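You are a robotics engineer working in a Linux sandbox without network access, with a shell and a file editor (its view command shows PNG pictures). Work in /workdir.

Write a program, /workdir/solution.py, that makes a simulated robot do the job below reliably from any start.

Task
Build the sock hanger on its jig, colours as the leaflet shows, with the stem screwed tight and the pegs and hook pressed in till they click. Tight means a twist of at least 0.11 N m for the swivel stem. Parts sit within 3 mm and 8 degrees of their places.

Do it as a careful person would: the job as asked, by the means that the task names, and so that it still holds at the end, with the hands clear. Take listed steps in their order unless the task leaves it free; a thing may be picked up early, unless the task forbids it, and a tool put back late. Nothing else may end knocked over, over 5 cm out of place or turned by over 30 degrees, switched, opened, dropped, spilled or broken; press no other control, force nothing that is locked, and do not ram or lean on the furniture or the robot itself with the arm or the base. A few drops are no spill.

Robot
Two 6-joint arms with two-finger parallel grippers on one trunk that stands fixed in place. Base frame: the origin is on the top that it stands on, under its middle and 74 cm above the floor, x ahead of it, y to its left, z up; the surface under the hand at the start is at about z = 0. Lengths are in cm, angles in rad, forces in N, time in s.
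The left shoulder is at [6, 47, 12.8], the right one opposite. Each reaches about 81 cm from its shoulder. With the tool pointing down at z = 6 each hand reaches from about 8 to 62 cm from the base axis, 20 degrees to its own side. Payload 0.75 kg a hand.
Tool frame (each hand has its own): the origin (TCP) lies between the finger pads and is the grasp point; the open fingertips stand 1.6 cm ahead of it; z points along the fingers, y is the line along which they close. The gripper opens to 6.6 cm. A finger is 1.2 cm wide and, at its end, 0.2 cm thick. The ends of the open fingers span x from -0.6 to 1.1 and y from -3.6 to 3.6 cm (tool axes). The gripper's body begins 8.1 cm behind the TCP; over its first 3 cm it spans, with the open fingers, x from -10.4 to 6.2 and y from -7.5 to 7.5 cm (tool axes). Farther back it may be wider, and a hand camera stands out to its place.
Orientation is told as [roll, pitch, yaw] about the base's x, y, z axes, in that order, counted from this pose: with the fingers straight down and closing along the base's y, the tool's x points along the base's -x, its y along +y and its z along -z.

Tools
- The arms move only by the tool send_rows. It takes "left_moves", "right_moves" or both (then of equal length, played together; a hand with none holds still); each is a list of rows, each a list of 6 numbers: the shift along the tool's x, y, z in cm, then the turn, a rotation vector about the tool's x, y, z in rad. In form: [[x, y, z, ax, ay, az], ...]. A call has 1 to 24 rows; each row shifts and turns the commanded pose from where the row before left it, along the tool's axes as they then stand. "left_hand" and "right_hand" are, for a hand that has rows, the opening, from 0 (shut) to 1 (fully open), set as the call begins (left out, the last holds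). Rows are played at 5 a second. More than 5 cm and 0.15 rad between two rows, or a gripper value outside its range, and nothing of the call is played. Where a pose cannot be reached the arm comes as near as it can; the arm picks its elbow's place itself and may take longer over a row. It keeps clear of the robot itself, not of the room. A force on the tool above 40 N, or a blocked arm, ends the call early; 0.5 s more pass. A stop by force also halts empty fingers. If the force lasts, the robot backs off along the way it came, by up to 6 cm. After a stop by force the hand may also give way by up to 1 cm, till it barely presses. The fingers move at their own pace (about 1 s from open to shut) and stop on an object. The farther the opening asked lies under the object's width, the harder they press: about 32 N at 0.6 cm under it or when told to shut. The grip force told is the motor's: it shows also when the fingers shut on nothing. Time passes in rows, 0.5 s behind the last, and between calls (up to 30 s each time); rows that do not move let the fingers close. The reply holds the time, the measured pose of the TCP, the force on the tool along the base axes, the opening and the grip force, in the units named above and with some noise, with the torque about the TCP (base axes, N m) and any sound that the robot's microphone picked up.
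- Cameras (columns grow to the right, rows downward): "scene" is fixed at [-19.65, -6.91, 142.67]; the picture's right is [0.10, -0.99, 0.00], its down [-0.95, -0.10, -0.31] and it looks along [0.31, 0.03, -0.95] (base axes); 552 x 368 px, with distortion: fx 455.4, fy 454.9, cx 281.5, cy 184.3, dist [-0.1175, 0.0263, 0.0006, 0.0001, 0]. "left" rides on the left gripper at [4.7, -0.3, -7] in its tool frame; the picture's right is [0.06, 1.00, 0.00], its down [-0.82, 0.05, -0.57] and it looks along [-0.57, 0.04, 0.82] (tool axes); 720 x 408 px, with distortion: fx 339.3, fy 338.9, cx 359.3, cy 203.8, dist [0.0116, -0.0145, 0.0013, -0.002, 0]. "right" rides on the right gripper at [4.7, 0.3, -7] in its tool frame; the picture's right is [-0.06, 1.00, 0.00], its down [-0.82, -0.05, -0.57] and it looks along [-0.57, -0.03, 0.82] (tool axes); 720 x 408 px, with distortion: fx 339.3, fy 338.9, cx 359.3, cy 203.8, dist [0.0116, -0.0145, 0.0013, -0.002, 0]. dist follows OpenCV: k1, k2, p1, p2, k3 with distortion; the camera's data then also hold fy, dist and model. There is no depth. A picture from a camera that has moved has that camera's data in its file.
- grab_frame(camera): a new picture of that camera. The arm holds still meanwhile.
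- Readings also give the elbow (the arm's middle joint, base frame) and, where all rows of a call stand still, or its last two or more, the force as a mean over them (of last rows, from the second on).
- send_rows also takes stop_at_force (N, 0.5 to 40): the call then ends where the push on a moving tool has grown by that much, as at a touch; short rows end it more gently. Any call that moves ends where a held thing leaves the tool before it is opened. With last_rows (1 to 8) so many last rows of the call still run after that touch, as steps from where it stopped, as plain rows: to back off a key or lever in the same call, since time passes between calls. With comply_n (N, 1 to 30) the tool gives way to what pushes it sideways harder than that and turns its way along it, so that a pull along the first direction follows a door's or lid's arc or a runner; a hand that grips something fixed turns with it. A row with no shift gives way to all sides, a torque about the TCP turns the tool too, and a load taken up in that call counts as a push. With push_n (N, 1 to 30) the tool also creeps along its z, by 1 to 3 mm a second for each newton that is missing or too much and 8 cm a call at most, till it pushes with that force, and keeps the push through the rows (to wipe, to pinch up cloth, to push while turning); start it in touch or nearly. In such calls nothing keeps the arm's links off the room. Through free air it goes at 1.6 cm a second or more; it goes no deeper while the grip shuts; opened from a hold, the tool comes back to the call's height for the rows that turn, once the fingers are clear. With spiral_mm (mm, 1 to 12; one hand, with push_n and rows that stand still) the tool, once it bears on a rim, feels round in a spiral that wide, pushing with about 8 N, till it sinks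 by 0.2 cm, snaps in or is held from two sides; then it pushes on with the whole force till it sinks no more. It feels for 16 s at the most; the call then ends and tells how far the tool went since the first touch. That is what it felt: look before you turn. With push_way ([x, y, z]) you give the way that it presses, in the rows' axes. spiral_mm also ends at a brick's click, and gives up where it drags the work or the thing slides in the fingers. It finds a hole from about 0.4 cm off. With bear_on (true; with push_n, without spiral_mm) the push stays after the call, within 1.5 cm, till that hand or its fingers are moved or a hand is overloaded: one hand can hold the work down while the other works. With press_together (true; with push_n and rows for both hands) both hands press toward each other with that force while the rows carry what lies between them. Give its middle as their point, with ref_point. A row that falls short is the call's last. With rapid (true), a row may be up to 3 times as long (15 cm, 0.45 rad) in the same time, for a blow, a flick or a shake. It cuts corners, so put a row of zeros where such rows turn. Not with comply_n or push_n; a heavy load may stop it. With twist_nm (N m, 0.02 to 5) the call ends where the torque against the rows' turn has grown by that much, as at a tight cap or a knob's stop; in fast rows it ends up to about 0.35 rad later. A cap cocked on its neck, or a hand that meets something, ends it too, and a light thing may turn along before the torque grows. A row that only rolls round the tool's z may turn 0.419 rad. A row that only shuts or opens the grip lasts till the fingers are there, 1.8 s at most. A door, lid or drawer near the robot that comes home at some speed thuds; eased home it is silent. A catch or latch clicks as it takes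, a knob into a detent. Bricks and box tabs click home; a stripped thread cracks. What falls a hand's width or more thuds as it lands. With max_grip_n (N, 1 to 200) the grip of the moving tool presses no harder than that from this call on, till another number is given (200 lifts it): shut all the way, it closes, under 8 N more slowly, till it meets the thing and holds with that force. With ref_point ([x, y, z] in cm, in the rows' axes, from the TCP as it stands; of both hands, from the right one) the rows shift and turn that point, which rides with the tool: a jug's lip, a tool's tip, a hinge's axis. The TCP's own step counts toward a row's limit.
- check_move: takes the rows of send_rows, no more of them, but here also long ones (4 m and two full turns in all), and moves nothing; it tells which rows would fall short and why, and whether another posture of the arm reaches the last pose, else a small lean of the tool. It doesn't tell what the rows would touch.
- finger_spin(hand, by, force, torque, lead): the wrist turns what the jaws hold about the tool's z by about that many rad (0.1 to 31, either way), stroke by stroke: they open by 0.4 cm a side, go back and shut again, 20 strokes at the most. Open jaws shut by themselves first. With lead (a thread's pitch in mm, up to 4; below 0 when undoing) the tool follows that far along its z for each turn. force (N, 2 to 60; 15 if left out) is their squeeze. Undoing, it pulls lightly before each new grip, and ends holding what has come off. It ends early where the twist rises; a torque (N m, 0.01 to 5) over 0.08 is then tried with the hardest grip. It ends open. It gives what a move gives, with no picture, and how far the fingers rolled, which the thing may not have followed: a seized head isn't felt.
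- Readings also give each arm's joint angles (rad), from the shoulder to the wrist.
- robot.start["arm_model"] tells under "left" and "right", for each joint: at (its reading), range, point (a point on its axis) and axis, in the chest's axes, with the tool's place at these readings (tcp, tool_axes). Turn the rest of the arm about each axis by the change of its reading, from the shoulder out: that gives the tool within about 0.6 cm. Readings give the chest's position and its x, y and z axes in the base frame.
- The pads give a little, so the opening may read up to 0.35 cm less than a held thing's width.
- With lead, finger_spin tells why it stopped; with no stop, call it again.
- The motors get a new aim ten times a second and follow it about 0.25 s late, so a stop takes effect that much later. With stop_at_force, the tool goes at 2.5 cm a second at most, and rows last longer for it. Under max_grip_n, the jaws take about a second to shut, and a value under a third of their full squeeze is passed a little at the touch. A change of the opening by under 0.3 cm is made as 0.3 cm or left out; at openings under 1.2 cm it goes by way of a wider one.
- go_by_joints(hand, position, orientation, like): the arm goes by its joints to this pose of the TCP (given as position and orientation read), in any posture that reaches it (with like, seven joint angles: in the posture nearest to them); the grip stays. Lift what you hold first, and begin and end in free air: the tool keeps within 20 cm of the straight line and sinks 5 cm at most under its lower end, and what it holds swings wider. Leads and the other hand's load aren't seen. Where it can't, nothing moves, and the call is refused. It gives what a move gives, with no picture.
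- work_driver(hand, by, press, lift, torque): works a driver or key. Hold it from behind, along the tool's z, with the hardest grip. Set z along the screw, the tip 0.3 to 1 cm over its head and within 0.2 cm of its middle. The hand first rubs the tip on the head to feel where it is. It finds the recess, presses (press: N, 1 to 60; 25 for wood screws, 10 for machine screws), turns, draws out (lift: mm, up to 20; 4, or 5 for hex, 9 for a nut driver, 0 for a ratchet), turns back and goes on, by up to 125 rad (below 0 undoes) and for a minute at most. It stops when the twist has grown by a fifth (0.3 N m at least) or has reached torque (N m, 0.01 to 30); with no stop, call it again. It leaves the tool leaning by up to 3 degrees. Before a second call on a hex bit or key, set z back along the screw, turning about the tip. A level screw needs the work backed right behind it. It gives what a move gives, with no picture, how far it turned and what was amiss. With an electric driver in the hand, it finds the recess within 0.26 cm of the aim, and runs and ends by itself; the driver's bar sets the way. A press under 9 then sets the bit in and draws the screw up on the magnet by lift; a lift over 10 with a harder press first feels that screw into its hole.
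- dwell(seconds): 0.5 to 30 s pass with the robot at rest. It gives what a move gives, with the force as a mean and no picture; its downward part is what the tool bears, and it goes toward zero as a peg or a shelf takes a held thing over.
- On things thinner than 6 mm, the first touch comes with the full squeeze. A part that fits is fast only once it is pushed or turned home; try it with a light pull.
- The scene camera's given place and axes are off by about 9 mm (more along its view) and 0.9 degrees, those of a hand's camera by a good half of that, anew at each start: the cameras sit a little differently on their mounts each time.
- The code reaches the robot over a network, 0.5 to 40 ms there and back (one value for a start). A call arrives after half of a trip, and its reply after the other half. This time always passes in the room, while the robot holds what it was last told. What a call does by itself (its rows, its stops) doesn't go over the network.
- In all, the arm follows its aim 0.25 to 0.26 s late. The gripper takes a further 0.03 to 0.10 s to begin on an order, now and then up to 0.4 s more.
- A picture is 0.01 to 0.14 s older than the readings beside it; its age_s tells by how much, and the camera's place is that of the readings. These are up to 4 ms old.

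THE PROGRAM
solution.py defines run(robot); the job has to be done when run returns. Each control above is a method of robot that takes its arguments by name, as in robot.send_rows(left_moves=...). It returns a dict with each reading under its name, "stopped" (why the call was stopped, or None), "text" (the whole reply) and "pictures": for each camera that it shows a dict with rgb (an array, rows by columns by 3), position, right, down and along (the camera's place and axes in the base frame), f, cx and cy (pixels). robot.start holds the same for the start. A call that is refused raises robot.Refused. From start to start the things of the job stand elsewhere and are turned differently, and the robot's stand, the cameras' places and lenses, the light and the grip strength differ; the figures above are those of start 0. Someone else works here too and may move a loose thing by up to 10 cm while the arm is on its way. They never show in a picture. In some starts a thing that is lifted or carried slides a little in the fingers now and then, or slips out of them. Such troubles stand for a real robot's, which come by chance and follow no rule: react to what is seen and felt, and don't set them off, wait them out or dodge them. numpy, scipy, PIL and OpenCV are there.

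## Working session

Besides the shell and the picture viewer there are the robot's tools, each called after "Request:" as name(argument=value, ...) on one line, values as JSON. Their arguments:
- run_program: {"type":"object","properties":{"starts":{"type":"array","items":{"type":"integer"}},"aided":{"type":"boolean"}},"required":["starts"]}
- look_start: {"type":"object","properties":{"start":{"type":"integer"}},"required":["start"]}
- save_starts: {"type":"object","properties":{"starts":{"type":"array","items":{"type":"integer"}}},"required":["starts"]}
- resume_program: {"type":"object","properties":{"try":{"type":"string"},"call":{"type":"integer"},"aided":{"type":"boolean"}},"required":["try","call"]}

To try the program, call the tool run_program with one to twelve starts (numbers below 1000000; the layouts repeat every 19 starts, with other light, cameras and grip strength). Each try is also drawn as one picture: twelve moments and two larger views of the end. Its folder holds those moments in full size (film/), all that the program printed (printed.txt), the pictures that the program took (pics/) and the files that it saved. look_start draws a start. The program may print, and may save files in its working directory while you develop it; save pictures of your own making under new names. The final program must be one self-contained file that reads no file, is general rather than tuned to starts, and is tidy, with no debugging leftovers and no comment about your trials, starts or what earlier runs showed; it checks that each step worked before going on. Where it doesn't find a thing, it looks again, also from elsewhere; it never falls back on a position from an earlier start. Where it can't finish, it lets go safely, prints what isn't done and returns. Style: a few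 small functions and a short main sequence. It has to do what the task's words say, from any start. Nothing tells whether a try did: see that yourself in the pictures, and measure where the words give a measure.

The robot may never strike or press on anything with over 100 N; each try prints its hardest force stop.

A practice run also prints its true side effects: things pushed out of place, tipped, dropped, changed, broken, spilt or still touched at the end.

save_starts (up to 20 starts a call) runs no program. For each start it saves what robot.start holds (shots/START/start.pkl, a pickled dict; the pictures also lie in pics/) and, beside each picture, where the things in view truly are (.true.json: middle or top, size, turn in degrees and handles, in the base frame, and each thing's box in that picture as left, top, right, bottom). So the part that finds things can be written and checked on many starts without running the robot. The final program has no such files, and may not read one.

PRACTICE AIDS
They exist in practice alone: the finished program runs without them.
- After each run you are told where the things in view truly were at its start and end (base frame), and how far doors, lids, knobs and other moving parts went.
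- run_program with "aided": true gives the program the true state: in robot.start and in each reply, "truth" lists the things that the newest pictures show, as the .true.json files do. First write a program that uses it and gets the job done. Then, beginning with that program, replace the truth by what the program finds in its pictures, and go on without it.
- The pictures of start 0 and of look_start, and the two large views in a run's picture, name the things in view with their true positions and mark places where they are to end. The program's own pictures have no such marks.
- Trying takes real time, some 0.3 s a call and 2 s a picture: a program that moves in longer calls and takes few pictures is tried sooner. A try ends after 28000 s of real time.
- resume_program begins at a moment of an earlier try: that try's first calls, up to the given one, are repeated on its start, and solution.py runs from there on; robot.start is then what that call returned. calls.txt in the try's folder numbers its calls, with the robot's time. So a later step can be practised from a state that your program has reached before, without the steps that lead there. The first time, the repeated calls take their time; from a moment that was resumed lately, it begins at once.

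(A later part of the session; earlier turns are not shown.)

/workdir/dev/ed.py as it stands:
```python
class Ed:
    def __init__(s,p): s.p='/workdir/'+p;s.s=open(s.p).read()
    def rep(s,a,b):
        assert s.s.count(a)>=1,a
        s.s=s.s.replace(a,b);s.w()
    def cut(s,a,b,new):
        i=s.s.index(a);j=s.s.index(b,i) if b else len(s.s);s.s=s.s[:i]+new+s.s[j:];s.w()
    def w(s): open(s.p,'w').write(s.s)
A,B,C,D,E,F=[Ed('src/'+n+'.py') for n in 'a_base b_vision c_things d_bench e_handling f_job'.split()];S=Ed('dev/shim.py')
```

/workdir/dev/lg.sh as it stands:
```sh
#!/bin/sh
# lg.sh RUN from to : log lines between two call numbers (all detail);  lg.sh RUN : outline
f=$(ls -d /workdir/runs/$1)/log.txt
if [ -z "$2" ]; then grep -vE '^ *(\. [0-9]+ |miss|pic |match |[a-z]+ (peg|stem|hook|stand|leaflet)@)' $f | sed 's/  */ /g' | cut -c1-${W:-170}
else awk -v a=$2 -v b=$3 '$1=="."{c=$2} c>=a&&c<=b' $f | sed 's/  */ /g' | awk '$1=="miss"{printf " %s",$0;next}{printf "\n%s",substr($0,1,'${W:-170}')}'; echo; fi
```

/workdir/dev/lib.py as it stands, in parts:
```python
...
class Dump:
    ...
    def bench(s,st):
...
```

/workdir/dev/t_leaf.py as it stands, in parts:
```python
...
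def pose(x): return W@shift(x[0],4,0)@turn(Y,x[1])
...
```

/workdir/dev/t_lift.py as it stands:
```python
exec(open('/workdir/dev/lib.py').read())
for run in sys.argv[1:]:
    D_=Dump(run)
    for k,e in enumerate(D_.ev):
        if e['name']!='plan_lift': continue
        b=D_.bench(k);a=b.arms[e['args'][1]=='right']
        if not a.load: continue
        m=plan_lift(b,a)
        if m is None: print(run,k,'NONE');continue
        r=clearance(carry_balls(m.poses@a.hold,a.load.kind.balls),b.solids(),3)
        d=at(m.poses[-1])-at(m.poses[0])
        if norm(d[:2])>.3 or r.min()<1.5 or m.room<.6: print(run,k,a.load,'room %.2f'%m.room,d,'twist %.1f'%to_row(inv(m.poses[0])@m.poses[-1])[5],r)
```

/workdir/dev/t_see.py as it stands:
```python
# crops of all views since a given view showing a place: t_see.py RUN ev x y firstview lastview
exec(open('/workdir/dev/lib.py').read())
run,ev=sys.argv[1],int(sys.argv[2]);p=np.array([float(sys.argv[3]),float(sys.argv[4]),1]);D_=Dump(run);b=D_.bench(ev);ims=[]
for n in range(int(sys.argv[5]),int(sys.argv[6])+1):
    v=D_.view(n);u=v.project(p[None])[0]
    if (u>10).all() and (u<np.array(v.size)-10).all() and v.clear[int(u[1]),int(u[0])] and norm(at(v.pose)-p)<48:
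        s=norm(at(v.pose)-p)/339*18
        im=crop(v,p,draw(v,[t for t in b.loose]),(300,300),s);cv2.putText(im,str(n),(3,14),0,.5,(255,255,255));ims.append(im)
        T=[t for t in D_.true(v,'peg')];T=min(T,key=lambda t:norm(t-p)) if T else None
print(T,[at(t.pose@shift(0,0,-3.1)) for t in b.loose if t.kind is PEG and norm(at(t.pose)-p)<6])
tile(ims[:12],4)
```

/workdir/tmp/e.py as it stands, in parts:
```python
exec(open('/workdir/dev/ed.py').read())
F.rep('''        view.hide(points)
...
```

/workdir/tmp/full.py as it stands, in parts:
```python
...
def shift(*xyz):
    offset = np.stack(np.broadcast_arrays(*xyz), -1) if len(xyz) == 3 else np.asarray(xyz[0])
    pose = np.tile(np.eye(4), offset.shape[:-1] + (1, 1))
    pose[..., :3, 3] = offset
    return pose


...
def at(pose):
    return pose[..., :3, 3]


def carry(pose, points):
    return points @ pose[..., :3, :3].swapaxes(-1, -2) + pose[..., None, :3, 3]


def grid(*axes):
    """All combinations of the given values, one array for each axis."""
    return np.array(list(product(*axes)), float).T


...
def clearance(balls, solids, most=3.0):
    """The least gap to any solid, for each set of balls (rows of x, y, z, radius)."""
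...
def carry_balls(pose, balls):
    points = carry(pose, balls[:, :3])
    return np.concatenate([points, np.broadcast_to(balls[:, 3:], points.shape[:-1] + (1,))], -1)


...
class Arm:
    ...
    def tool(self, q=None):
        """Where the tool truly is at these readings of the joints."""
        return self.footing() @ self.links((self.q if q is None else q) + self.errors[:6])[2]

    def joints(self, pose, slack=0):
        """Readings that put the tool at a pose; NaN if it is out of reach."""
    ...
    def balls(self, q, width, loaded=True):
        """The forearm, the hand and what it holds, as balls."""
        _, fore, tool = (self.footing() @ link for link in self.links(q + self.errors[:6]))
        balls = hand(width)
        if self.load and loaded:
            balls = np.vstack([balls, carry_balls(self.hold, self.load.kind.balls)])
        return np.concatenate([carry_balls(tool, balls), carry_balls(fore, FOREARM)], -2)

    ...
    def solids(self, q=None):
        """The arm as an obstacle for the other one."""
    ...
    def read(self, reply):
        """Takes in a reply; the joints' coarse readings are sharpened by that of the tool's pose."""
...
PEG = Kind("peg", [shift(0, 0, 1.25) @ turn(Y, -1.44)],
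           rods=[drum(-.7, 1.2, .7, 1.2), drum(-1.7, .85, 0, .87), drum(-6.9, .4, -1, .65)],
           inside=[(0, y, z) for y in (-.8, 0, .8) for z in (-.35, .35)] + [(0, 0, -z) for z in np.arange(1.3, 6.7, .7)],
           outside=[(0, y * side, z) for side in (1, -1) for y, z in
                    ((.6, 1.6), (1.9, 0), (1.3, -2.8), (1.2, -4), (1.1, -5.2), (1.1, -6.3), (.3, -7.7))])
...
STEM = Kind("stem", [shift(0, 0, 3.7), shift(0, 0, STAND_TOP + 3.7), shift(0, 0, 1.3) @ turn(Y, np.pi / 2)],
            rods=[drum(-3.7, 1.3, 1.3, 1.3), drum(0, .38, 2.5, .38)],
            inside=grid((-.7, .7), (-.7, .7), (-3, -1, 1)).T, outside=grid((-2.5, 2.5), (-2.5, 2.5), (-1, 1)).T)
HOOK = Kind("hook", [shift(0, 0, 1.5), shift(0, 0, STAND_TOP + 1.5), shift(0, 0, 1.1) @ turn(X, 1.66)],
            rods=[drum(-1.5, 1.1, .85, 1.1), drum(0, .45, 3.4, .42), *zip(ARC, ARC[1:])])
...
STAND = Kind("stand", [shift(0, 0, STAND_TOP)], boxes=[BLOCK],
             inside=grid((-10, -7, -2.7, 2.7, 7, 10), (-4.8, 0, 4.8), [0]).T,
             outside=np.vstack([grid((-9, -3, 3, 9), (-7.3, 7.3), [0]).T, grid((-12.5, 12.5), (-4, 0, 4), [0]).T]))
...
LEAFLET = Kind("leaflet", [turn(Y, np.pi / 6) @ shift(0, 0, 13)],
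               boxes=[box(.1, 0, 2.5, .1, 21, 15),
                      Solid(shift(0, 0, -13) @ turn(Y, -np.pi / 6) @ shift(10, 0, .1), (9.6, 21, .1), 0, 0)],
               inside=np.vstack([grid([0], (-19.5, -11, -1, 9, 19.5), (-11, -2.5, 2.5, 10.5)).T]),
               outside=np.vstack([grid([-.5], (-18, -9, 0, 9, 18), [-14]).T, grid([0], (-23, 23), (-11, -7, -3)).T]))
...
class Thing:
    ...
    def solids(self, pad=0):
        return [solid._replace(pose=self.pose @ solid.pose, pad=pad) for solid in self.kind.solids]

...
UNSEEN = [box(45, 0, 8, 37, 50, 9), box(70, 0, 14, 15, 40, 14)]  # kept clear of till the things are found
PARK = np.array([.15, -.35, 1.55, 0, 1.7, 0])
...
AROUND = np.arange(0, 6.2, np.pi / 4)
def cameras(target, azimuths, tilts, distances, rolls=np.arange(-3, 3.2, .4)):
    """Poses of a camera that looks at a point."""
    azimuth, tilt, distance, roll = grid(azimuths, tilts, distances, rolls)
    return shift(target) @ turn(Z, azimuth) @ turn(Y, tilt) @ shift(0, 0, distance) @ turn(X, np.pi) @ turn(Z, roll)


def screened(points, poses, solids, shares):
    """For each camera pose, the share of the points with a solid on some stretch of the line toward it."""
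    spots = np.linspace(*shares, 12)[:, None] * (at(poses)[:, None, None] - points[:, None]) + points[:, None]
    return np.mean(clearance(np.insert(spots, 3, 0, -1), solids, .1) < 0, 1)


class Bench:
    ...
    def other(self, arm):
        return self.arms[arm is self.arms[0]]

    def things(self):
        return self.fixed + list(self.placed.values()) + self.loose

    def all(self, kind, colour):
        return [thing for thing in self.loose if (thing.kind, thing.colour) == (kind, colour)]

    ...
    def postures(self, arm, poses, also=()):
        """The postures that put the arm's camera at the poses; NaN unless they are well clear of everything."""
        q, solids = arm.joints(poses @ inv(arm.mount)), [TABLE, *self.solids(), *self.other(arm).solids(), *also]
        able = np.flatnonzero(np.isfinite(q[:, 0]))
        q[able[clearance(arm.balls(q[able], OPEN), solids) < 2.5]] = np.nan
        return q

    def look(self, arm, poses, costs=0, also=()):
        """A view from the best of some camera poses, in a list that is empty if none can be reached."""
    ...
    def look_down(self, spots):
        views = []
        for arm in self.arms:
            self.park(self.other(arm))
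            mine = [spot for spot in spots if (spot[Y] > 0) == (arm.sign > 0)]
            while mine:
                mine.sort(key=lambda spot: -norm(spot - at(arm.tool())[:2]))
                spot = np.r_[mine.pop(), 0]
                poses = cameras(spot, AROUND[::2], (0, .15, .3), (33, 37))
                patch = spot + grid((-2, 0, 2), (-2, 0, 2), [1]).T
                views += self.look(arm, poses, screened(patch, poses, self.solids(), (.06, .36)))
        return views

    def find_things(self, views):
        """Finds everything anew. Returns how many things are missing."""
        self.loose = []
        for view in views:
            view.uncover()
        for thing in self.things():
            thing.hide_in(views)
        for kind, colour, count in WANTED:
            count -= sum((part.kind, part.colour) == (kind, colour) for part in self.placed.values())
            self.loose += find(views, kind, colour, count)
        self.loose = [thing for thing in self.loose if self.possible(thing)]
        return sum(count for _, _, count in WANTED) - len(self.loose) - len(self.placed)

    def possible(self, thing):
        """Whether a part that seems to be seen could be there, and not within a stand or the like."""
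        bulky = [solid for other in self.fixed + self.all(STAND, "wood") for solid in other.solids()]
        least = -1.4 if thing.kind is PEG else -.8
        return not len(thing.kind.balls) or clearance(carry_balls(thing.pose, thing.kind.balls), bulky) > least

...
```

```bash
cd /workdir && W=210 sh dev/lg.sh 042_start69 559 583; cat > tmp/t.py <<'E'
exec(open('/workdir/dev/lib.py').read())
D_=Dump('042_start69')
print([(k,e['name'],e['call']) for k,e in enumerate(D_.ev) if 555<e['call']<585])
E
python tmp/t.py
```

```text
 . 559 1140.6 l 6 [35.99 6.54 18.22] F [-4.5, 4.8, -3.4] Tz 0.01 w 0.9 0.0 q [0.05 1.69 2.47]   miss [0.01 0.08 0.16]
> mount white peg(-11.5,0.0) call 559 ev 150
 > fetch peg white call 559 ev 151
 > plan_pick [white peg@[ 29.43 -23.02 1.25][-0.92 -0.36 0.13] white peg@[ 30.77 -42.2 1.25][-0.4 -0.91 0.13]] call 559 ev 152
 < plan_pick [free Move(right room 0.80 score 0.90 w3.2 to [ 30.75 -42.24 2.17] z[ 0.11 0.24 -0.96] q[-0.11 -0.39 2.36 0.29 1.08 -1.39] white peg@[ 30.77 -42.2 1.25][-0.4 -0.91 0.13])] TRUE? cpu 0.3
 . 560 1145.3 l 19 [33.93 42.72 34.99] F [2.9, -0.7, 3.7] Tz 0.04 w 0.9 0.0 q [-0. 1.7 0.01] 
 . 561 1148.2 r 12 [ 29.89 -44.91 11.72] F [2.3, 1.0, 1.4] Tz 0.01 w 3.3 0.0 q [ 0.29 1.07 -1.4 ] 
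 pic 107 right call 562 [ 26.67 -50.25 16.89]
 > check view107 call 562 ev 153
 < check [0, 2, 4] cpu 0.3
 > plan_pick [white peg@[ 29.43 -23.02 1.25][-0.92 -0.36 0.13] white peg@[ 30.86 -42.09 1.25][-0.39 -0.91 0.13]] call 562 ev 154
 < plan_pick [free Move(right room 0.80 score 0.97 w3.2 to [ 30.84 -42.13 2.17] z[ 0.11 0.25 -0.96] q[-0.11 -0.38 2.36 0.29 1.08 -1.4 ] white peg@[ 30.86 -42.09 1.25][-0.39 -0.91 0.13])] TRUE-EST [-0.18 -0.13 0
 . 563 1149.7 r 2 [ 29.69 -44.65 11.69] F [-3.3, 0.4, -1.0] Tz 0.06 w 3.3 0.0 q [ 0.29 1.08 -1.4 ] 
 > take Move(right room 0.80 score 0.97 w3.2 to [ 30.84 -42.13 2.17] z[ 0.11 0.25 -0.96] q[-0.11 -0.38 2.36 0.29 1.08 -1.4 ] white peg@[ 30.86 -42.09 1.25][-0.39 -0.91 0.13]) call 563 ev 155
 . 564 1152.0 r 7 [ 30.37 -43.73 8.4 ] F [0.5, -1.0, 1.6] Tz 0.02 w 3.3 0.0 q [ 0.31 0.94 -1.4 ]   miss [ 0.21 -0.01 -0.03]
 . 565 1153.7 r 6 [ 30.51 -43.03 6.1 ] F [2.0, 0.6, 1.6] Tz -0.03 w 3.3 0.1 q [ 0.35 0.83 -1.43]   miss [0.09 0.08 0.08]
 . 566 1155.2 r 5 [ 30.71 -42.59 4.12] F [1.2, -0.8, 1.1] Tz -0.03 w 3.3 0.2 q [ 0.38 0.74 -1.45]   miss [0.08 0.03 0.03]
 . 567 1156.7 r 5 [ 30.88 -42.12 2.13] F [0.3, -0.3, 1.7] Tz 0.1 w 3.3 0.1 q [ 0.4 0.65 -1.46]   miss [ 0.03 0.01 -0.05]
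 . 568 1158.0 r 2 [ 30.85 -42.14 2.11] F [0.4, -0.7, 2.5] Tz -0.02 w 2.24 29.8 q [ 0.4 0.65 -1.46] 
 > plan_lift right call 568 ev 156
 < plan_lift Move(right room 0.54 score 0.47 w2.24 to [ 29.89 -44.45 12.11] z[ 0.11 0.24 -0.96] q[ 0.01 -0.11 2.51 0.4 0.65 -1.46] None) [-0.96 -2.31 10. ] cpu 0.7
 . 569 1160.8 r 6 [ 30. -43.72 4.05] F [0.9, 0.2, -1.4] Tz -0.05 w 2.24 30.0 q [ 0.35 0.76 -1.47]   miss [-0.17 0.04 -0.06]
 . 570 1162.5 r 6 [ 29.74 -44.39 6.44] F [-1.0, 0.7, -2.4] Tz 0.08 w 2.24 29.9 q [ 0.33 0.86 -1.46]   miss [-0.15 0.06 -0.18]
 . 571 1164.0 r 5 [ 29.57 -44.51 11.98] F [-0.2, 0.6, -2.4] Tz 0.02 w 2.24 29.8 q [ 0.28 1.09 -1.38]   miss [-0.32 -0.06 -0.13]
 > lay_down right call 571 ev 157
 . 572 1169.6 r 24 [ 16.67 -27.45 12.51] F [0.8, -0.3, 1.3] Tz 0.05 w 2.24 30.1 q [-0.21 1.29 1.97] 
 . 573 1170.7 r 3 [ 14.96 -26.81 12.16] F [0.7, 0.3, 1.1] Tz 0.05 w 2.24 30.1 q [-0.26 1.3 2.26] 
 . 574 1174.8 r 15 [ 15.3 -26.75 3.83] F [-0.6, 0.9, 1.8] Tz -0.04 w 2.24 30.1 q [-0.28 0.97 2.32]   miss [0.34 0.22 0.06]
 . 575 1176.1 r 4 [ 15.08 -26.97 3.67] F [1.3, 3.8, 0.0] Tz -0.01 w 2.24 29.8 q [-0.28 0.96 2.32]   miss [ 0.11 -0. -0.1 ]
 . 576 1177.7 r 5 [ 15.03 -26.87 2.37] F [-0.4, 0.7, 4.1] Tz -0.03 w 2.24 29.6 q [-0.29 0.9 2.34]   miss [0.07 0.1 0.1 ]
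 . 577 1179.2 r 2 [ 15.02 -26.89 2.36] F [0.2, 0.3, -0.4] Tz -0.03 w 3.33 0.1 q [-0.28 0.9 2.34] 
 . 578 1181.3 r 8 [ 14.67 -27.32 12.06] F [0.7, -1.2, -2.9] Tz -0.04 w 3.33 0.1 q [-0.23 1.3 2.22]   miss [-0.3 -0.36 -0.21]
 > plan_pick [white peg@[ 29.43 -23.02 1.25][-0.92 -0.36 0.13] white peg@[ 15.07 -26.89 1.45][-0.7 0.7 0.13]] call 578 ev 158
 < plan_pick [take Move(right room 0.80 score 0.85 w3.3 to [ 14.67 -26.5 2.17] z[ 0.31 -0.3 -0.9 ] q[ 1.6 -0.11 2.15 -0.31 1.39 -0.65] white peg@[ 15.07 -26.89 1.45][-0.7 0.7 0.13])] TRUE? cpu 0.1
 . 579 1186.7 r 24 [ 12.08 -24.07 11.37] F [0.7, -2.0, -0.4] Tz -0.06 w 3.33 0.0 q [-0.29 1.38 -0.23] 
 . 580 1188.2 r 5 [ 11.63 -23.52 11.09] F [0.5, -3.6, -0.6] Tz -0.05 w 3.33 0.0 q [-0.31 1.39 -0.65] 
 pic 108 right call 581 [ 11.94 -24.91 19.05]
 > check view108 call 581 ev 159
 < check [0, 2, 4] cpu 0.2
 > plan_pick [white peg@[ 29.43 -23.02 1.25][-0.92 -0.36 0.13] white peg@[ 14.95 -26.81 1.45][-0.69 0.71 0.13]] call 581 ev 160
 < plan_pick [take Move(right room 0.80 score 0.97 w3.3 to [ 14.55 -26.41 2.17] z[ 0.3 -0.3 -0.9] q[ 1.6 -0.1 2.15 -0.31 1.39 -0.64] white peg@[ 14.95 -26.81 1.45][-0.69 0.71 0.13])] TRUE-EST [-0.06 0.02 -0.23]
 . 582 1189.4 r 2 [ 11.48 -23.33 11.25] F [0.8, -3.6, -1.8] Tz 0.07 w 3.33 0.0 q [-0.3 1.39 -0.65] 
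 > take Move(right room 0.80 score 0.97 w3.3 to [ 14.55 -26.41 2.17] z[ 0.3 -0.3 -0.9] q[ 1.6 -0.1 2.15 -0.31 1.39 -0.64] white peg@[ 14.95 -26.81 1.45][-0.69 0.71 0.13]) call 582 ev 161
 . 583 1191.7 r 7 [ 12.49 -24.13 8.21] F [-0.1, -0.3, 2.1] Tz 0.01 w 3.33 0.1 q [-0.33 1.27 -0.64]   miss [-0.1 0.31 0.16]
[(150, 'mount', 559), (151, 'fetch', 559), (152, 'plan_pick', 559), (153, 'check', 562), (154, 'plan_pick', 562), (155, 'take', 563), (156, 'plan_lift', 568), (157, 'lay_down', 571), (158, 'plan_pick', 578), (159, 'check', 581), (160, 'plan_pick', 581), (161, 'take', 582)]
```

```bash
cd /workdir && sed -n 560,582p runs/042_start69/calls.txt | cut -c1-300; ls runs/042_start69/film; cat > tmp/t.py <<'E'
exec(open('/workdir/dev/lib.py').read())
D_=Dump('042_start69')
for k in (155,156,157,158,159):
    b=D_.bench(k);a=b.arms[1];h=b.all(HOOK,'blue')[0];st=b.all(STAND,'wood')
    print(k,a.q,at(a.tool()),'toolx',a.tool()[:3,0],clearance(a.balls(a.q,a.width),h.solids(),20),[clearance(a.balls(a.q,a.width),s.solids(),20) for s in st])
b=D_.bench(157);a=b.arms[1];h=b.all(HOOK,'blue')[0]
goal=a.joints(shift(0,0,10)@D_.bench(158).arms[1].tool()@shift(0,0,0))
print(goal)
E
python tmp/t.py
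```

```text
560 1145.3 s send_rows
561 1148.2 s send_rows
562 1148.2 s grab_frame
563 1149.7 s send_rows
564 1152.0 s send_rows
565 1153.7 s send_rows
566 1155.2 s send_rows
567 1156.7 s send_rows
568 1158.0 s send_rows
569 1160.8 s send_rows
570 1162.5 s send_rows
571 1164.0 s send_rows
572 1169.6 s send_rows
573 1170.7 s send_rows
574 1174.8 s send_rows
575 1176.1 s send_rows
576 1177.7 s send_rows
577 1179.2 s send_rows
578 1181.3 s send_rows
579 1186.7 s send_rows
580 1188.2 s send_rows
581 1188.2 s grab_frame
582 1189.4 s send_rows
00_0s.png
01_58s.png
02_117s.png
03_202s.png
04_327s.png
05_534s.png
06_845s.png
07_1042s.png
08_1283s.png
09_1583s.png
10_1947s.png
11_2318s.png
155 [-0.11 -0.38  2.36  0.29  1.08 -1.4 ] [ 29.69 -44.65  11.69] toolx [-0.38 -0.88 -0.27] 10.963674633367576 [np.float64(6.011148897802871), np.float64(20.0)]
156 [ 0.01 -0.11  2.51  0.4   0.65 -1.46] [ 30.85 -42.14   2.11] toolx [-0.38 -0.89 -0.26] 5.177875065911658 [np.float64(-0.5064613420302826), np.float64(20.0)]
157 [-0.1  -0.39  2.36  0.28  1.09 -1.38] [ 29.57 -44.51  11.98] toolx [-0.38 -0.89 -0.26] 10.373054501727083 [np.float64(2.3839792800536976), np.float64(20.0)]
158 [ 1.37 -0.31  2.29 -0.23  1.3   2.22] [ 14.67 -27.32  12.06] toolx [-0.69  0.68 -0.27] 20.0 [np.float64(7.325260414163727), np.float64(20.0)]
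159 [ 1.6  -0.1   2.15 -0.31  1.39 -0.65] [ 11.63 -23.52  11.09] toolx [ 0.63 -0.64  0.43] 20.0 [np.float64(9.995457754713746), np.float64(20.0)]
[ 1.37 -0.4   2.01 -0.22  1.64  2.14]
```

```bash
cd /workdir && OMP_NUM_THREADS=1 python dev/t_lift.py 042_start69 042_start57 042_start58 042_start61 042_start68 042_start66| grep -vE 'stem|hook' ; cat > tmp/t.py <<'E'
exec(open('/workdir/dev/lib.py').read())
D_=Dump('042_start69')
b=D_.bench(156);a=b.arms[1]
for up,share in ((0, 0), (1, .3), (2, .7), (3, 1), (4.5, 1), (6, 1), (7.5, 1), (10, 1)):
    print(up,clearance(carry_balls(shift(-.96*share,-2.31*share,up)@a.tool()@a.hold,PEG.balls),b.solids()))
print([ (at(s.pose),np.arctan2(s.pose[1,0],s.pose[0,0])) for s in b.all(STAND,'wood')],at(D_.W), [(t['centre'],t.get('turn'),t.get('size')) for t in D_.d['views'][107]['truth'] if 'stand' in t['name']])
E
python tmp/t.py
```

```text
042_start69 32 yellow peg room 0.80 [-3.7  -1.53 10.  ] twist 0.3 [1.06 1.7  2.37 3.   3.   3.   3.   3.  ]
042_start69 44 red peg room 0.80 [ 0.  6. 10.] twist -0.3 [-0.28  0.83  1.08  1.41  1.41  1.41  1.68  3.  ]
042_start69 82 red peg room 0.80 [ 0.38 -0.92 10.  ] twist -0.0 [0.62 0.9  1.26 1.54 1.54 1.54 1.86 3.  ]
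042_start69 102 white peg room 0.80 [-1.77  1.77 10.  ] twist 0.0 [0.44 0.99 1.79 2.41 2.41 2.41 2.5  3.  ]
042_start69 114 red peg room 0.80 [ 0.  0. 10.] twist -0.6 [0.47 1.48 3.   3.   3.   3.   3.   3.  ]
042_start69 156 white peg room 0.49 [ 0. -4. 10.] twist 0.0 [-0.51  0.49  1.69  3.    2.01  1.68  1.72  3.  ]
042_start69 210 yellow peg room 0.80 [-0.92  0.38 10.  ] twist 0.0 [3.   3.   3.   2.81 2.81 2.81 2.84 3.  ]
042_start69 224 yellow peg room 0.80 [ 0.71  0.71 10.  ] twist -0.3 [-0.02  0.88  2.1   2.59  2.59  2.59  2.61  3.  ]
042_start69 264 yellow peg room 0.80 [-4.  0. 10.] twist 0.0 [-0.04  0.82  2.3   3.    3.    3.    3.    3.  ]
042_start57 10 red peg room 0.80 [ 0.  0. 10.] twist 0.0 [1.49 1.75 2.37 2.79 1.77 1.49 1.56 3.  ]
042_start57 50 red peg room 0.80 [-3.7   1.53 10.  ] twist 0.0 [0.22 0.81 2.03 2.83 2.42 2.41 2.64 3.  ]
042_start57 70 red peg room 0.80 [ 0.  0. 10.] twist -0.3 [0.06 0.95 2.19 2.22 1.69 1.67 1.92 3.  ]
042_start57 90 white peg room 0.72 [2.92 3.9  9.88] twist 0.6 [0.41 0.8  0.72 1.58 1.73 1.89 2.05 3.  ]
042_start57 150 yellow peg room 0.59 [ 2.31  0.96 10.  ] twist 0.0 [0.67 0.59 1.02 1.5  1.5  1.5  1.5  2.3 ]
042_start57 196 yellow peg room 0.80 [ 2.31  0.96 10.  ] twist 0.0 [0.12 0.82 1.75 2.45 2.45 2.45 2.49 3.  ]
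042_start57 210 yellow peg room 0.80 [ 0.  0. 10.] twist -0.3 [1.17 1.87 2.96 3.   2.93 2.77 2.82 3.  ]
042_start57 224 yellow peg room 0.77 [ 1.  0. 10.] twist 0.0 [1.29 1.58 1.98 2.28 2.28 2.28 2.53 3.  ]
042_start58 10 red peg room 0.49 [ 2.3   5.54 10.  ] twist 0.0 [-0.51  0.49  1.18  2.14  2.14  2.1   2.13  3.  ]
042_start58 38 red peg room 0.80 [-0.96 -2.31 10.  ] twist 0.0 [0.52 1.64 1.91 2.33 2.45 2.44 2.7  3.  ]
042_start58 58 red peg room 0.80 [-0.38  0.92 10.  ] twist -0.0 [0.5  0.8  1.2  1.5  1.5  1.5  1.54 3.  ]
042_start58 78 white peg room 0.80 [ 0.  0. 10.] twist -0.0 [1.14 1.56 2.2  2.98 3.   3.   3.   3.  ]
042_start58 132 yellow peg room 0.56 [ 0.  4. 10.] twist 0.0 [-0.44  0.56  1.38  2.24  1.95  1.66  1.71  3.  ]
042_start58 158 yellow peg room 0.80 [ 0.  1. 10.] twist -0.0 [0.53 1.13 2.11 2.91 1.87 1.53 1.57 3.  ]
042_start58 172 yellow peg room 0.80 [-0.92 -0.38 10.  ] twist -0.0 [3. 3. 3. 3. 3. 3. 3. 3.]
042_start61 11 red peg room 0.80 [-3.25  0.68  9.67] twist 0.0 [1.09 0.87 1.14 1.79 2.82 3.   3.   3.  ]
042_start61 31 red peg room 0.67 [ 1.53  3.7  10.  ] twist 0.0 [-0.11  0.67  1.71  2.5   2.5   2.5   2.71  3.  ]
042_start61 51 red peg room 0.80 [ 0.  4. 10.] twist -0.3 [1.24 1.2  1.87 2.55 2.55 2.55 2.79 3.  ]
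042_start61 71 yellow peg room 0.80 [-0.92  0.38 10.  ] twist 0.0 [0.45 0.82 1.64 2.55 2.87 2.87 2.88 3.  ]
042_start61 77 yellow peg room 0.80 [ 0.  0. 10.] twist -0.0 [1.   1.12 1.47 2.   2.52 2.5  2.71 3.  ]
042_start61 89 red peg room 0.80 [-4.  0. 10.] twist -0.0 [3. 3. 3. 3. 3. 3. 3. 3.]
042_start61 103 white peg room 0.80 [ 0.  1. 10.] twist 0.0 [1.48 2.17 3.   2.73 2.31 2.3  2.54 3.  ]
042_start61 175 white peg room 0.80 [ 0.  0. 10.] twist -0.0 [1.31 1.41 1.96 2.74 3.   3.   3.   3.  ]
042_start61 243 yellow peg room 0.80 [-3.7  -1.53 10.  ] twist 0.0 [-0.11  1.06  2.64  3.    3.    3.    3.    3.  ]
042_start68 11 red peg room 0.69 [ 3.7  -1.53 10.  ] twist 0.6 [-0.1   0.69  1.7   2.96  3.    3.    3.    3.  ]
042_start68 31 red peg room 0.80 [ 0. -1. 10.] twist -0.0 [0.77 1.32 2.26 3.   2.08 1.77 1.8  3.  ]
042_start68 111 red peg room 0.80 [ 1.77  1.77 10.  ] twist 0.0 [1.65 1.98 2.45 2.83 2.83 2.83 2.83 3.  ]
042_start68 179 white peg room 0.80 [-2.5  0.  10. ] twist 0.3 [0.68 1.07 1.63 1.96 1.42 1.41 1.69 2.46]
042_start68 219 yellow peg room 0.80 [-1.  0. 10.] twist -0.0 [3.   2.76 2.36 2.06 2.06 2.06 2.12 3.  ]
042_start68 265 yellow peg room 0.80 [ 0.  0. 10.] twist -0.0 [0.95 0.97 1.42 1.9  1.9  1.9  1.9  2.69]
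042_start66 24 red peg room 0.80 [-0.92 -0.38 10.  ] twist -0.3 [1.53 2.02 1.6  1.62 1.62 1.62 1.62 2.39]
042_start66 58 red peg room 0.80 [ 0.71  0.71 10.  ] twist -0.0 [0.2  0.92 1.87 2.58 2.15 2.14 2.39 3.  ]
0 -0.506461342030283
1 0.4935386579697173
2 1.4935386579697174
3 2.3368283535430314
4.5 0.8731242714936406
6 0.006566649951398218
7.5 0.16583488419265013
10 2.5219620815503245
[(array([ 34.09, -32.13,   7.4 ]), np.float64(3.1264610121117973)), (array([37.66, 25.86,  7.4 ]), np.float64(-0.11700762810340022))] [-0.1   0.22  0.  ] [([34.5, -32.0, 4.3], None, [11.6, 22.0, 8.5]), ([37.5, 26.2, 4.3], None, [11.6, 22.0, 8.5])]
```

```bash
cd /workdir && cat > tmp/t.py <<'E'
exec(open('/workdir/dev/lib.py').read())
D_=Dump('042_start73')
print([(k,e['name'],e['view']) for k,e in enumerate(D_.ev) if e['name'] in('survey','find_things')])
E
python tmp/t.py; grep -E 'yellow peg@' runs/042_start73/log.txt | grep -vE 'plan_pick|take|watch' | tail -12
```

```text
[(1, 'survey', 23), (2, 'find_things', 43), (3, 'find_things', 63), (4, 'find_things', 73), (138, 'survey', 110), (139, 'find_things', 130), (140, 'find_things', 150), (141, 'find_things', 160), (186, 'survey', 172), (187, 'find_things', 192), (188, 'find_things', 212), (189, 'find_things', 222), (223, 'survey', 232), (224, 'find_things', 252), (225, 'find_things', 272), (226, 'find_things', 282), (232, 'survey', 284), (233, 'find_things', 304), (234, 'find_things', 324), (235, 'find_things', 334), (241, 'survey', 336), (242, 'find_things', 356), (243, 'find_things', 376), (244, 'find_things', 386), (250, 'survey', 388), (251, 'find_things', 408), (252, 'find_things', 428), (253, 'find_things', 438), (259, 'survey', 440), (260, 'find_things', 460), (261, 'find_things', 480), (262, 'find_things', 490), (268, 'survey',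 492), (269, 'find_things', 512), (270, 'find_things', 532), (271, 'find_things', 542), (277, 'survey', 543), (278, 'find_things', 563)]
            yellow peg@[23.07 32.18  1.25][-0.69 -0.72  0.13]
            yellow peg@[55.04 33.59  1.25][0.82 0.56 0.13]
            yellow peg@[ 20.83 -21.37   1.25][0.07 0.99 0.13]
            yellow peg@[55.08 33.57  1.25][0.82 0.56 0.13]
            yellow peg@[ 20.83 -21.41   1.25][0.07 0.99 0.13]
            yellow peg@[18.02 27.03  1.25][-0.69 -0.72  0.13]
            yellow peg@[55.05 33.58  1.25][0.82 0.56 0.13]
            yellow peg@[20.41 27.64  1.25][-0.59 -0.79  0.13] cpu 18.5
            yellow peg@[ 56.91 -24.56   1.25][0.19 0.97 0.13] cpu 14.5
            yellow peg@[ 56.77 -24.54   1.25][0.17 0.98 0.13] cpu 4.7
```

```bash
cd /workdir && OMP_NUM_THREADS=1 python dev/t_see.py 042_start73 226 56.5 -27.4 232 281
```

```text
[ 56.13 -27.43   0.8 ] []
```

View /workdir/tmp/a.png

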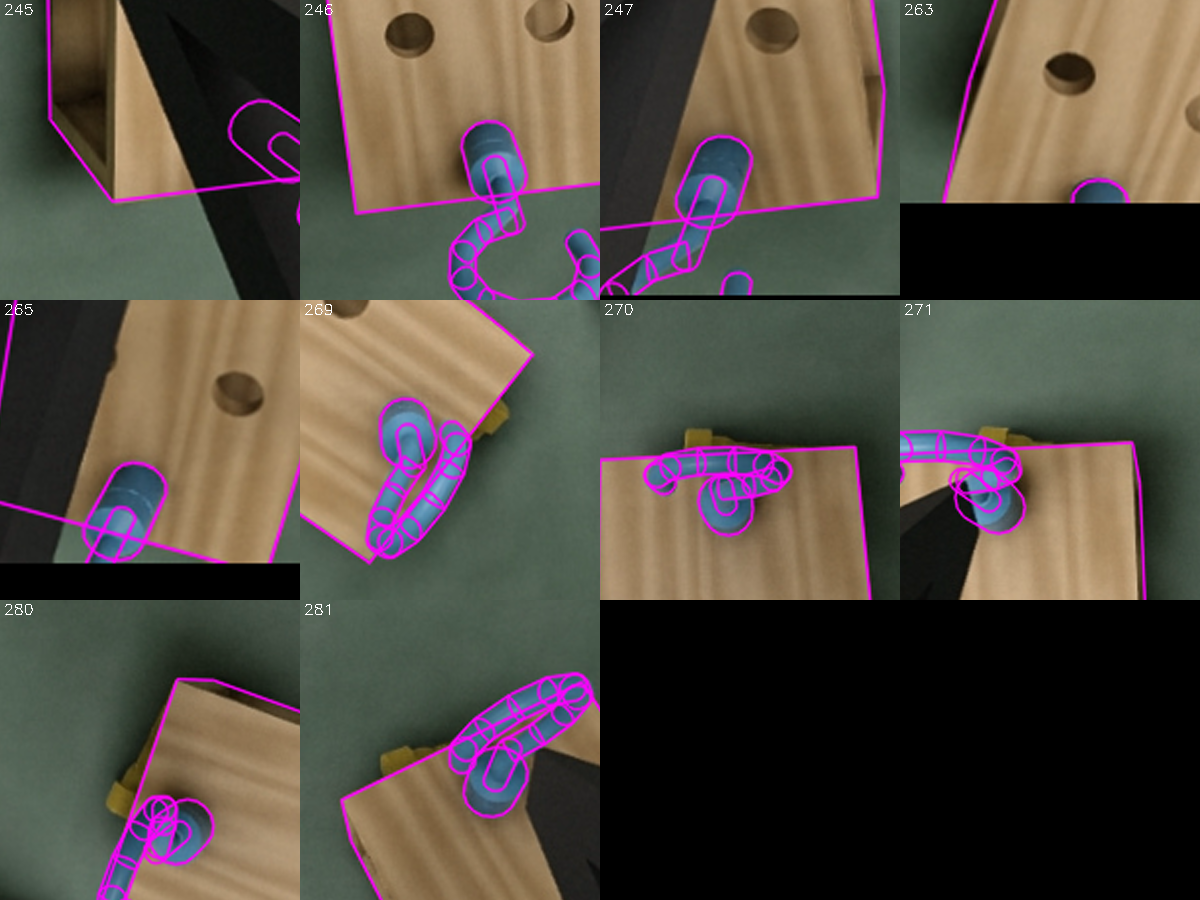

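```bash
cd /workdir && python - <<'E'
exec(open('dev/ed.py').read())
D.rep('''                poses = cameras(spot, AROUND[::2], (0, .15, .3), (33, 37))
                patch = spot + grid((-2, 0, 2), (-2, 0, 2), [1]).T
                views += self.look(arm, poses, screened(patch, poses, self.solids(), (.06, .36)))
''','''                poses = cameras(spot, AROUND[::2], (0, .15, .3), (33, 37) if self.unseen else (23, 28, 33, 37))
                patch = spot + grid((-2, 0, 2), (-2, 0, 2), [1]).T
                costs = screened(patch, poses, self.solids(), (.06, .4)) + .025 * np.maximum(32 - poses[:, Z, 3], 0)
                views += self.look(arm, poses, costs)
''')
D.rep('''        self.loose = [thing for thing in self.loose if self.possible(thing)]
''','''        self.loose = [thing for thing in self.loose if self.possible(thing)]
        self.unseen = UNSEEN * (sum(thing.kind in (STEM, HOOK, STAND, LEAFLET) for thing in self.things()) < 5)
''')
E
cat > tmp/t.py <<'E'
exec(open('/workdir/dev/lib.py').read())
for run,ev in (('042_start73',225),('042_start74',2)):
  D_=Dump(run);b=D_.bench(ev+1);b.unseen=[]
  edges = np.vstack([grid((-7, 7), (-6.5, 6.5), [0]).T, grid((-14, 14), [0], [0]).T])
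  for st in b.all(STAND,'wood'):
    for spot in carry(st.pose,edges)*[1,1,0]:
        arm=b.arms[spot[1]<0];b.other(arm).q=PARK;arm.q=PARK;t=time.time()
        poses = cameras(spot, AROUND[::2], (0, .15, .3), (23, 28, 33, 37))
        patch = spot + grid((-2, 0, 2), (-2, 0, 2), [1]).T
        s=screened(patch, poses, b.solids(), (.06, .4));costs = s + .025 * np.maximum(32 - poses[:, Z, 3], 0)
        q=b.postures(arm,poses);c=costs+.1*norm(q-arm.q,axis=1);k=np.nanargmin(c)
        print(spot,at(poses[k]),'%.2f'%s[k],'min scr %.2f'%s[np.isfinite(c)].min(),'%.1f s'%(time.time()-t))
E
OMP_NUM_THREADS=1 python tmp/t.py
```

```text
Traceback (most recent call last):
  File "/workdir/tmp/t.py", line 7, in <module>
    arm=b.arms[spot[1]<0];b.other(arm).q=PARK;arm.q=PARK;t=time.time()
        ~~~~~~^^^^^^^^^^^
TypeError: list indices must be integers or slices, not numpy.bool
```

```bash
cd /workdir && sed -i 's/b.arms\[spot\[1\]<0\]/b.arms[int(spot[1]<0)]/' tmp/t.py && OMP_NUM_THREADS=1 python tmp/t.py; grep -n 'arms\[' src/*
```

```text
[ 36.12 -30.25   0.  ] [ 36.12 -40.    31.53] 0.00 min scr 0.00 0.1 s
[ 37.79 -17.35   0.  ] [37.79 -7.6  31.53] 0.00 min scr 0.00 0.1 s
[ 50.   -32.04   0.  ] [ 50.   -41.8   31.53] 0.00 min scr 0.00 0.1 s
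[ 51.67 -19.15   0.  ] [51.67 -9.4  31.53] 0.00 min scr 0.00 0.1 s
[ 30.01 -22.9    0.  ] [ 30.01 -33.83  35.35] 0.00 min scr 0.00 0.1 s
[ 57.78 -26.5    0.  ] [ 52.85 -26.5   32.63] 0.00 min scr 0.00 0.1 s
[45.43 38.86  0.  ] [45.43 48.61 31.53] 0.00 min scr 0.00 0.1 s
[44.4 25.9  0. ] [44.4  16.14 31.53] 0.00 min scr 0.00 0.1 s
[31.47 39.97  0.  ] [31.47 49.72 31.53] 0.00 min scr 0.00 0.1 s
[30.44 27.01  0.  ] [30.44 17.25 31.53] 0.00 min scr 0.00 0.1 s
[51.89 31.82  0.  ] [46.96 31.82 32.63] 0.00 min scr 0.00 0.1 s
[23.98 34.04  0.  ] [23.98 38.97 32.63] 0.00 min scr 0.00 0.1 s
[ 23.42 -27.43   0.  ] [ 23.42 -37.18  31.53] 0.00 min scr 0.00 0.1 s
[ 23.25 -14.43   0.  ] [23.25 -4.68 31.53] 0.00 min scr 0.00 0.1 s
[ 37.42 -27.25   0.  ] [ 37.42 -37.    31.53] 0.00 min scr 0.00 0.1 s
[ 37.25 -14.25   0.  ] [37.25 -4.5  31.53] 0.00 min scr 0.00 0.1 s
[ 16.33 -21.02   0.  ] [ 16.33 -31.95  35.35] 0.00 min scr 0.00 0.1 s
[ 44.33 -20.66   0.  ] [ 39.4  -20.66  32.63] 0.00 min scr 0.00 0.1 s
[27.78 25.79  0.  ] [27.78 16.04 31.53] 0.00 min scr 0.00 0.1 s
[27.64 38.79  0.  ] [27.64 49.73 35.35] 0.00 min scr 0.00 0.1 s
[41.78 25.94  0.  ] [41.78 16.19 31.53] 0.00 min scr 0.00 0.1 s
[41.64 38.94  0.  ] [41.64 48.69 31.53] 0.00 min scr 0.00 0.1 s
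[20.71 32.22  0.  ] [20.71 37.15 32.63] 0.00 min scr 0.00 0.1 s
[48.71 32.51  0.  ] [43.78 32.51 32.63] 0.00 min scr 0.00 0.1 s
src/d_bench.py:43:        return self.arms[arm is self.arms[0]]
src/d_bench.py:191:        arm = bench.arms[y < 0]
```

```bash
cd /workdir && python - <<'E'
exec(open('dev/ed.py').read())
D.rep('''                patch = spot + grid((-2, 0, 2), (-2, 0, 2), [1]).T
                costs = screened(patch, poses, self.solids(), (.06, .4)) + .025 *''','''                patch = spot + grid(*[(-2, -1.2, 0, 2)] * 2, [1]).T * np.sign([30, spot[Y], 1] - spot * [1, 2, 1])
                costs = screened(patch, poses, self.solids(), (.06, .4)) + .015 *''')
D.rep('''                patch = spot + grid(*[(-2, -1.2, 0, 2)] * 2, [1]).T * np.sign([30, spot[Y], 1] - spot * [1, 2, 1])
''','''                patch = spot + grid(*[(-2, -1.2, 0, 1.2, 2)] * 2, [1]).T
''')
D.rep("grid((-14, 14), [0], [0]).T])","grid((-13.4, 13.4), [0], [0]).T])")
E
sed -i 's/grid((-2, 0, 2), (-2, 0, 2), \[1\])/grid(*[(-2, -1.2, 0, 1.2, 2)] * 2, [1])/; s/\.025/.015/; s/(-14, 14)/(-13.4,13.4)/' tmp/t.py; OMP_NUM_THREADS=1 python tmp/t.py
```

```text
[ 36.12 -30.25   0.  ] [ 36.12 -40.    31.53] 0.00 min scr 0.00 0.2 s
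[ 37.79 -17.35   0.  ] [37.79 -7.6  31.53] 0.00 min scr 0.00 0.2 s
[ 50.   -32.04   0.  ] [ 50.   -41.8   31.53] 0.00 min scr 0.00 0.1 s
[ 51.67 -19.15   0.  ] [51.67 -9.4  31.53] 0.00 min scr 0.00 0.1 s
[ 30.61 -22.98   0.  ] [ 30.61 -33.91  35.35] 0.00 min scr 0.00 0.1 s
[ 57.19 -26.42   0.  ] [ 57.19 -36.17  31.53] 0.00 min scr 0.00 0.1 s
[45.43 38.86  0.  ] [45.43 48.61 31.53] 0.00 min scr 0.00 0.1 s
[44.4 25.9  0. ] [44.4  16.14 31.53] 0.00 min scr 0.00 0.1 s
[31.47 39.97  0.  ] [31.47 49.72 31.53] 0.00 min scr 0.00 0.2 s
[30.44 27.01  0.  ] [30.44 17.25 31.53] 0.00 min scr 0.00 0.2 s
[51.29 31.87  0.  ] [51.29 36.8  32.63] 0.00 min scr 0.00 0.1 s
[24.58 33.99  0.  ] [24.58 38.93 32.63] 0.00 min scr 0.00 0.2 s
[ 23.42 -27.43   0.  ] [ 23.42 -37.18  31.53] 0.00 min scr 0.00 0.1 s
[ 23.25 -14.43   0.  ] [23.25 -4.68 31.53] 0.00 min scr 0.00 0.1 s
[ 37.42 -27.25   0.  ] [ 37.42 -37.    31.53] 0.00 min scr 0.00 0.1 s
[ 37.25 -14.25   0.  ] [37.25 -4.5  31.53] 0.00 min scr 0.00 0.1 s
[ 16.93 -21.01   0.  ] [ 16.93 -31.94  35.35] 0.00 min scr 0.00 0.1 s
[ 43.73 -20.66   0.  ] [ 43.73 -30.42  31.53] 0.00 min scr 0.00 0.1 s
[27.78 25.79  0.  ] [27.78 16.04 31.53] 0.00 min scr 0.00 0.1 s
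[27.64 38.79  0.  ] [27.64 49.73 35.35] 0.00 min scr 0.00 0.1 s
[41.78 25.94  0.  ] [41.78 16.19 31.53] 0.00 min scr 0.00 0.1 s
[41.64 38.94  0.  ] [41.64 48.69 31.53] 0.00 min scr 0.00 0.1 s
[21.31 32.23  0.  ] [21.31 37.16 32.63] 0.00 min scr 0.00 0.1 s
[48.11 32.51  0.  ] [48.11 37.44 32.63] 0.00 min scr 0.00 0.1 s
```

```bash
cd /workdir && W=220 sh dev/lg.sh 042_start66 252 275; ls dev; cat runs/043_start66/printed.txt; tail -40 runs/043_start66/solution.py
```

```text
 . 252 448.4 r 5 [ 20.43 -24.03 3.92] F [0.3, 0.8, -4.1] Tz 0.0 w 2.24 32.7 q [-0.35 0.76 -1.8 ]   miss [-0.06 -0. -0.07]
 . 253 450.2 r 6 [ 20.48 -24.07 6.44] F [0.0, -0.1, -3.7] Tz 0.03 w 2.24 32.5 q [-0.34 0.87 -1.82]   miss [-0.01 -0.05 -0.05]
 . 254 451.7 r 5 [ 20.46 -24.03 11.88] F [0.8, 0.5, -1.8] Tz 0.0 w 2.24 33.0 q [-0.3 1.07 -1.88]   miss [-0.04 -0.01 -0.11]
 < fetch right cpu 1.6
 > set_in right red peg(4.2,-4.2) call 254 ev 65
 > come_near right red peg(4.2,-4.2) call 254 ev 66
 . 255 456.7 r 22 [ 40.35 -16.35 22.02] F [-3.1, -1.7, 0.2] Tz 0.07 w 2.24 32.8 q [ 1.31 1.06 -1.94] 
 . 256 461.0 l 18 [30.74 -7.34 22.15] F [-3.7, 6.9, -3.1] Tz -0.1 w 6.59 0.1 q [-0.02 1.43 1.29] 
 pic 59 left call 257 [24.52 -6.07 27.83]
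 . 258 464.9 r 14 [ 40.24 -10.15 17.12] F [-2.9, -1.7, 0.8] Tz 0.08 w 2.24 33.1 q [ 1.44 0.92 -2.05]   miss [-0.08 0.16 -0.08]
 < come_near view59 cpu 0.3
 > watch right view59 call 258 ev 67
 pic 60 left call 259 [24.53 -6.1 27.86]
 < watch red peg@[40.25 -9.51 16.62][ 0. -0.01 1. ] hold [0.24 0. 0.78] [-0.93 0. -0.36] TRUE-EST [ 0.05 -0.01 -0.02] tilt 1/0 cpu 0.2
 . 260 466.1 r 2 [ 40.29 -10.12 17.19] F [-1.0, -0.7, -0.9] Tz 0.05 w 2.24 33.1 q [ 1.44 0.92 -2.04]   miss [-0.03 0.06 -0.01]
 . 261 467.9 r 5 [ 40.39 -10.11 16.03] F [0.1, 0.0, 1.1] Tz 0.07 w 2.24 33.1 q [ 1.46 0.92 -2.09]   miss [0.07 0.07 0.07]
 . 262 469.4 r 5 [ 40.4 -10.11 14.75] F [-1.2, 0.5, 1.4] Tz 0.03 w 2.24 32.6 q [ 1.48 0.92 -2.13]   miss [0.08 0.07 0.05]
 > watch right view59 [arr] call 262 ev 68
 pic 61 left call 263 [24.54 -6.13 27.87]
 < watch red peg@[40.41 -9.52 14.19][ 0. -0.02 1. ] hold [0.32 0. 0.75] [-0.93 0. -0.37] TRUE-EST [ 0.08 -0.03 0.11] tilt 1/1 cpu 0.1
 . 264 471.1 r 5 [ 40.41 -10.14 13.27] F [0.2, 0.4, 1.7] Tz 0.04 w 2.24 33.4 q [ 1.52 0.91 -2.19]   miss [0.09 0.04 0.06]
 > leave right red peg(4.2,-4.2) call 264 ev 69
 . 265 472.2 r 2 [ 40.25 -10.14 12.92] F [-1.8, -1.3, 1.0] Tz -0.05 w 3.33 0.0 q [ 1.52 0.92 -2.19] 
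 . 266 473.8 r 5 [ 40.51 -13.87 17.2 ] F [3.2, 2.0, -1.0] Tz -0.05 w 3.33 0.1 q [ 1.38 1. -2.06]   miss [ 0.01 0.01 -0.15]
 > press_peg red peg(4.2,-4.2) call 266 ev 70
 . 267 478.1 l 19 [34.51 43.07 35.43] F [2.2, 0.0, 2.8] Tz -0.04 w 6.59 0.0 q [0. 1.7 0.01] 
 . 268 483.5 r 24 [39.94 -9.59 17.84] F [-3.5, -4.8, -2.2] Tz -0.06 w 0.9 0.1 q [-0.07 1.64 -2.29] 
 . 269 484.2 r 1 [39.97 -9.62 17.85] F [-3.6, -4.6, -1.8] Tz -0.05 w 0.9 0.2 q [-0.07 1.64 -2.29] 
 . 270 485.7 r 5 [40.05 -9.48 15.62] F [4.4, 6.0, 0.8] Tz -0.04 w 0.9 0.0 q [-0.07 1.56 -2.31]   miss [-0.08 0.05 -0.19]
 . 271 486.8 r 3 [40.11 -9.41 15.92] F [-1.1, -1.2, -1.8] Tz 0.04 w 0.9 0.1 q [-0.07 1.57 -2.31]   miss [-0.03 0.13 0.11]
 . 272 487.9 r 3 [40.11 -9.45 15.62] F [4.2, 4.7, 1.4] Tz 0.03 w 0.9 0.0 q [-0.07 1.56 -2.31]   miss [-0.02 0.09 -0.19]
 . 273 489.0 r 3 [40.04 -9.54 15.83] F [-2.3, 0.1, -1.5] Tz 0.02 w 0.9 0.1 q [-0.07 1.57 -2.31]   miss [-0.09 -0. 0.02]
 > press right arr call 273 ev 71
 . 274 492.6 r 15 [40.19 -9.62 11.39] F [1.1, 0.2, 2.1] Tz 0.04 w 0.9 0.0 q [-0.07 1.42 -2.31] 
 . 275 493.5 r 2 [40.16 -9.67 10.88] F [0.3, 0.1, 2.5] Tz -0.02 w 0.9 0.2 q [-0.08 1.42 -2.31] 
build.sh
cal0.py
calib0.py
core.py
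e10.py
e2.py
e3.py
e4.py
e5.py
e6.py
e7.py
e8.py
e9.py
ed.py
errfit.py
hist.py
j1.py
kin.py
lg.sh
lib.py
ol.sh
pics.py
presses.py
s1.py
sheet.py
shim.py
t_a.py
t_b.py
t_c5.py
t_c6.py
t_col.py
t_find.py
t_fing.py
t_fl.py
t_foot.py
t_g.py
t_grasp.py
t_i5.py
t_ins.py
t_j.py
t_lay.py
t_leaf.py
t_lift.py
t_map.py
t_moved.py
t_p3.py
t_p4.py
t_p5.py
t_p6.py
t_p7.py
t_plan.py
t_plan2.py
t_plan3.py
t_r1.py
t_rel.py
t_ring.py
t_s5.py
t_s6.py
t_see.py
t_sheet.py
t_side.py
t_st.py
t_tmp.py
t_tones.py
t_w.py
t_w2.py
t_w3.py
t_w4.py
t_w5.py
t_x1.py
t_x2.py
t_zoom.py
vis0.py
x.sh
x1.py
x2.py
x3.py
x4.py
x5.py
x6.py
held [([40.4, -9.2, 9.7], 1, -92.0)] None
opened [([40.2, -9.2, 9.7], 8, -92.0)] ([38.86, -9.36, 11.49], [-1.8, -0.5, 0.3], 3.33)
later [([40.2, -9.2, 9.7], 8, -92.0)] ([38.86, -9.36, 11.48], [-1.6, -0.9, 1.0], 3.33)
wider [([39.9, -9.2, 9.6], 18, -92.0)] ([38.97, -9.37, 11.41], [-1.4, 0.1, 0.9], 5.25)
back [([39.6, -9.2, 9.5], 28, -91.0)] ([39.0, -12.81, 12.55], [3.6, 1.3, -1.4], 5.25)
import numpy as np
def run(robot):
    def see(tag, r=None):
        p = robot.grab_frame(camera='left')
        t = [(t['centre'], t['tilt'], t['yaw']) for t in p['truth'] if t['name'].endswith('peg') and np.hypot(t['centre'][0] - 40.2, t['centre'][1] + 9.2) < 4]
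        print(tag, t, r and (r['right_position'], r['right_wrist_force'], r['right_width']))
    see('held')
    see('opened', robot.send_rows(right_moves=[[0] * 6] * 2, right_hand=.5))
    see('later', robot.dwell(seconds=1))
    see('wider', robot.send_rows(right_moves=[[0] * 6] * 2, right_hand=.8))
    see('back', robot.send_rows(right_moves=[[0, 0, -1, 0, 0, 0]] * 4))
```

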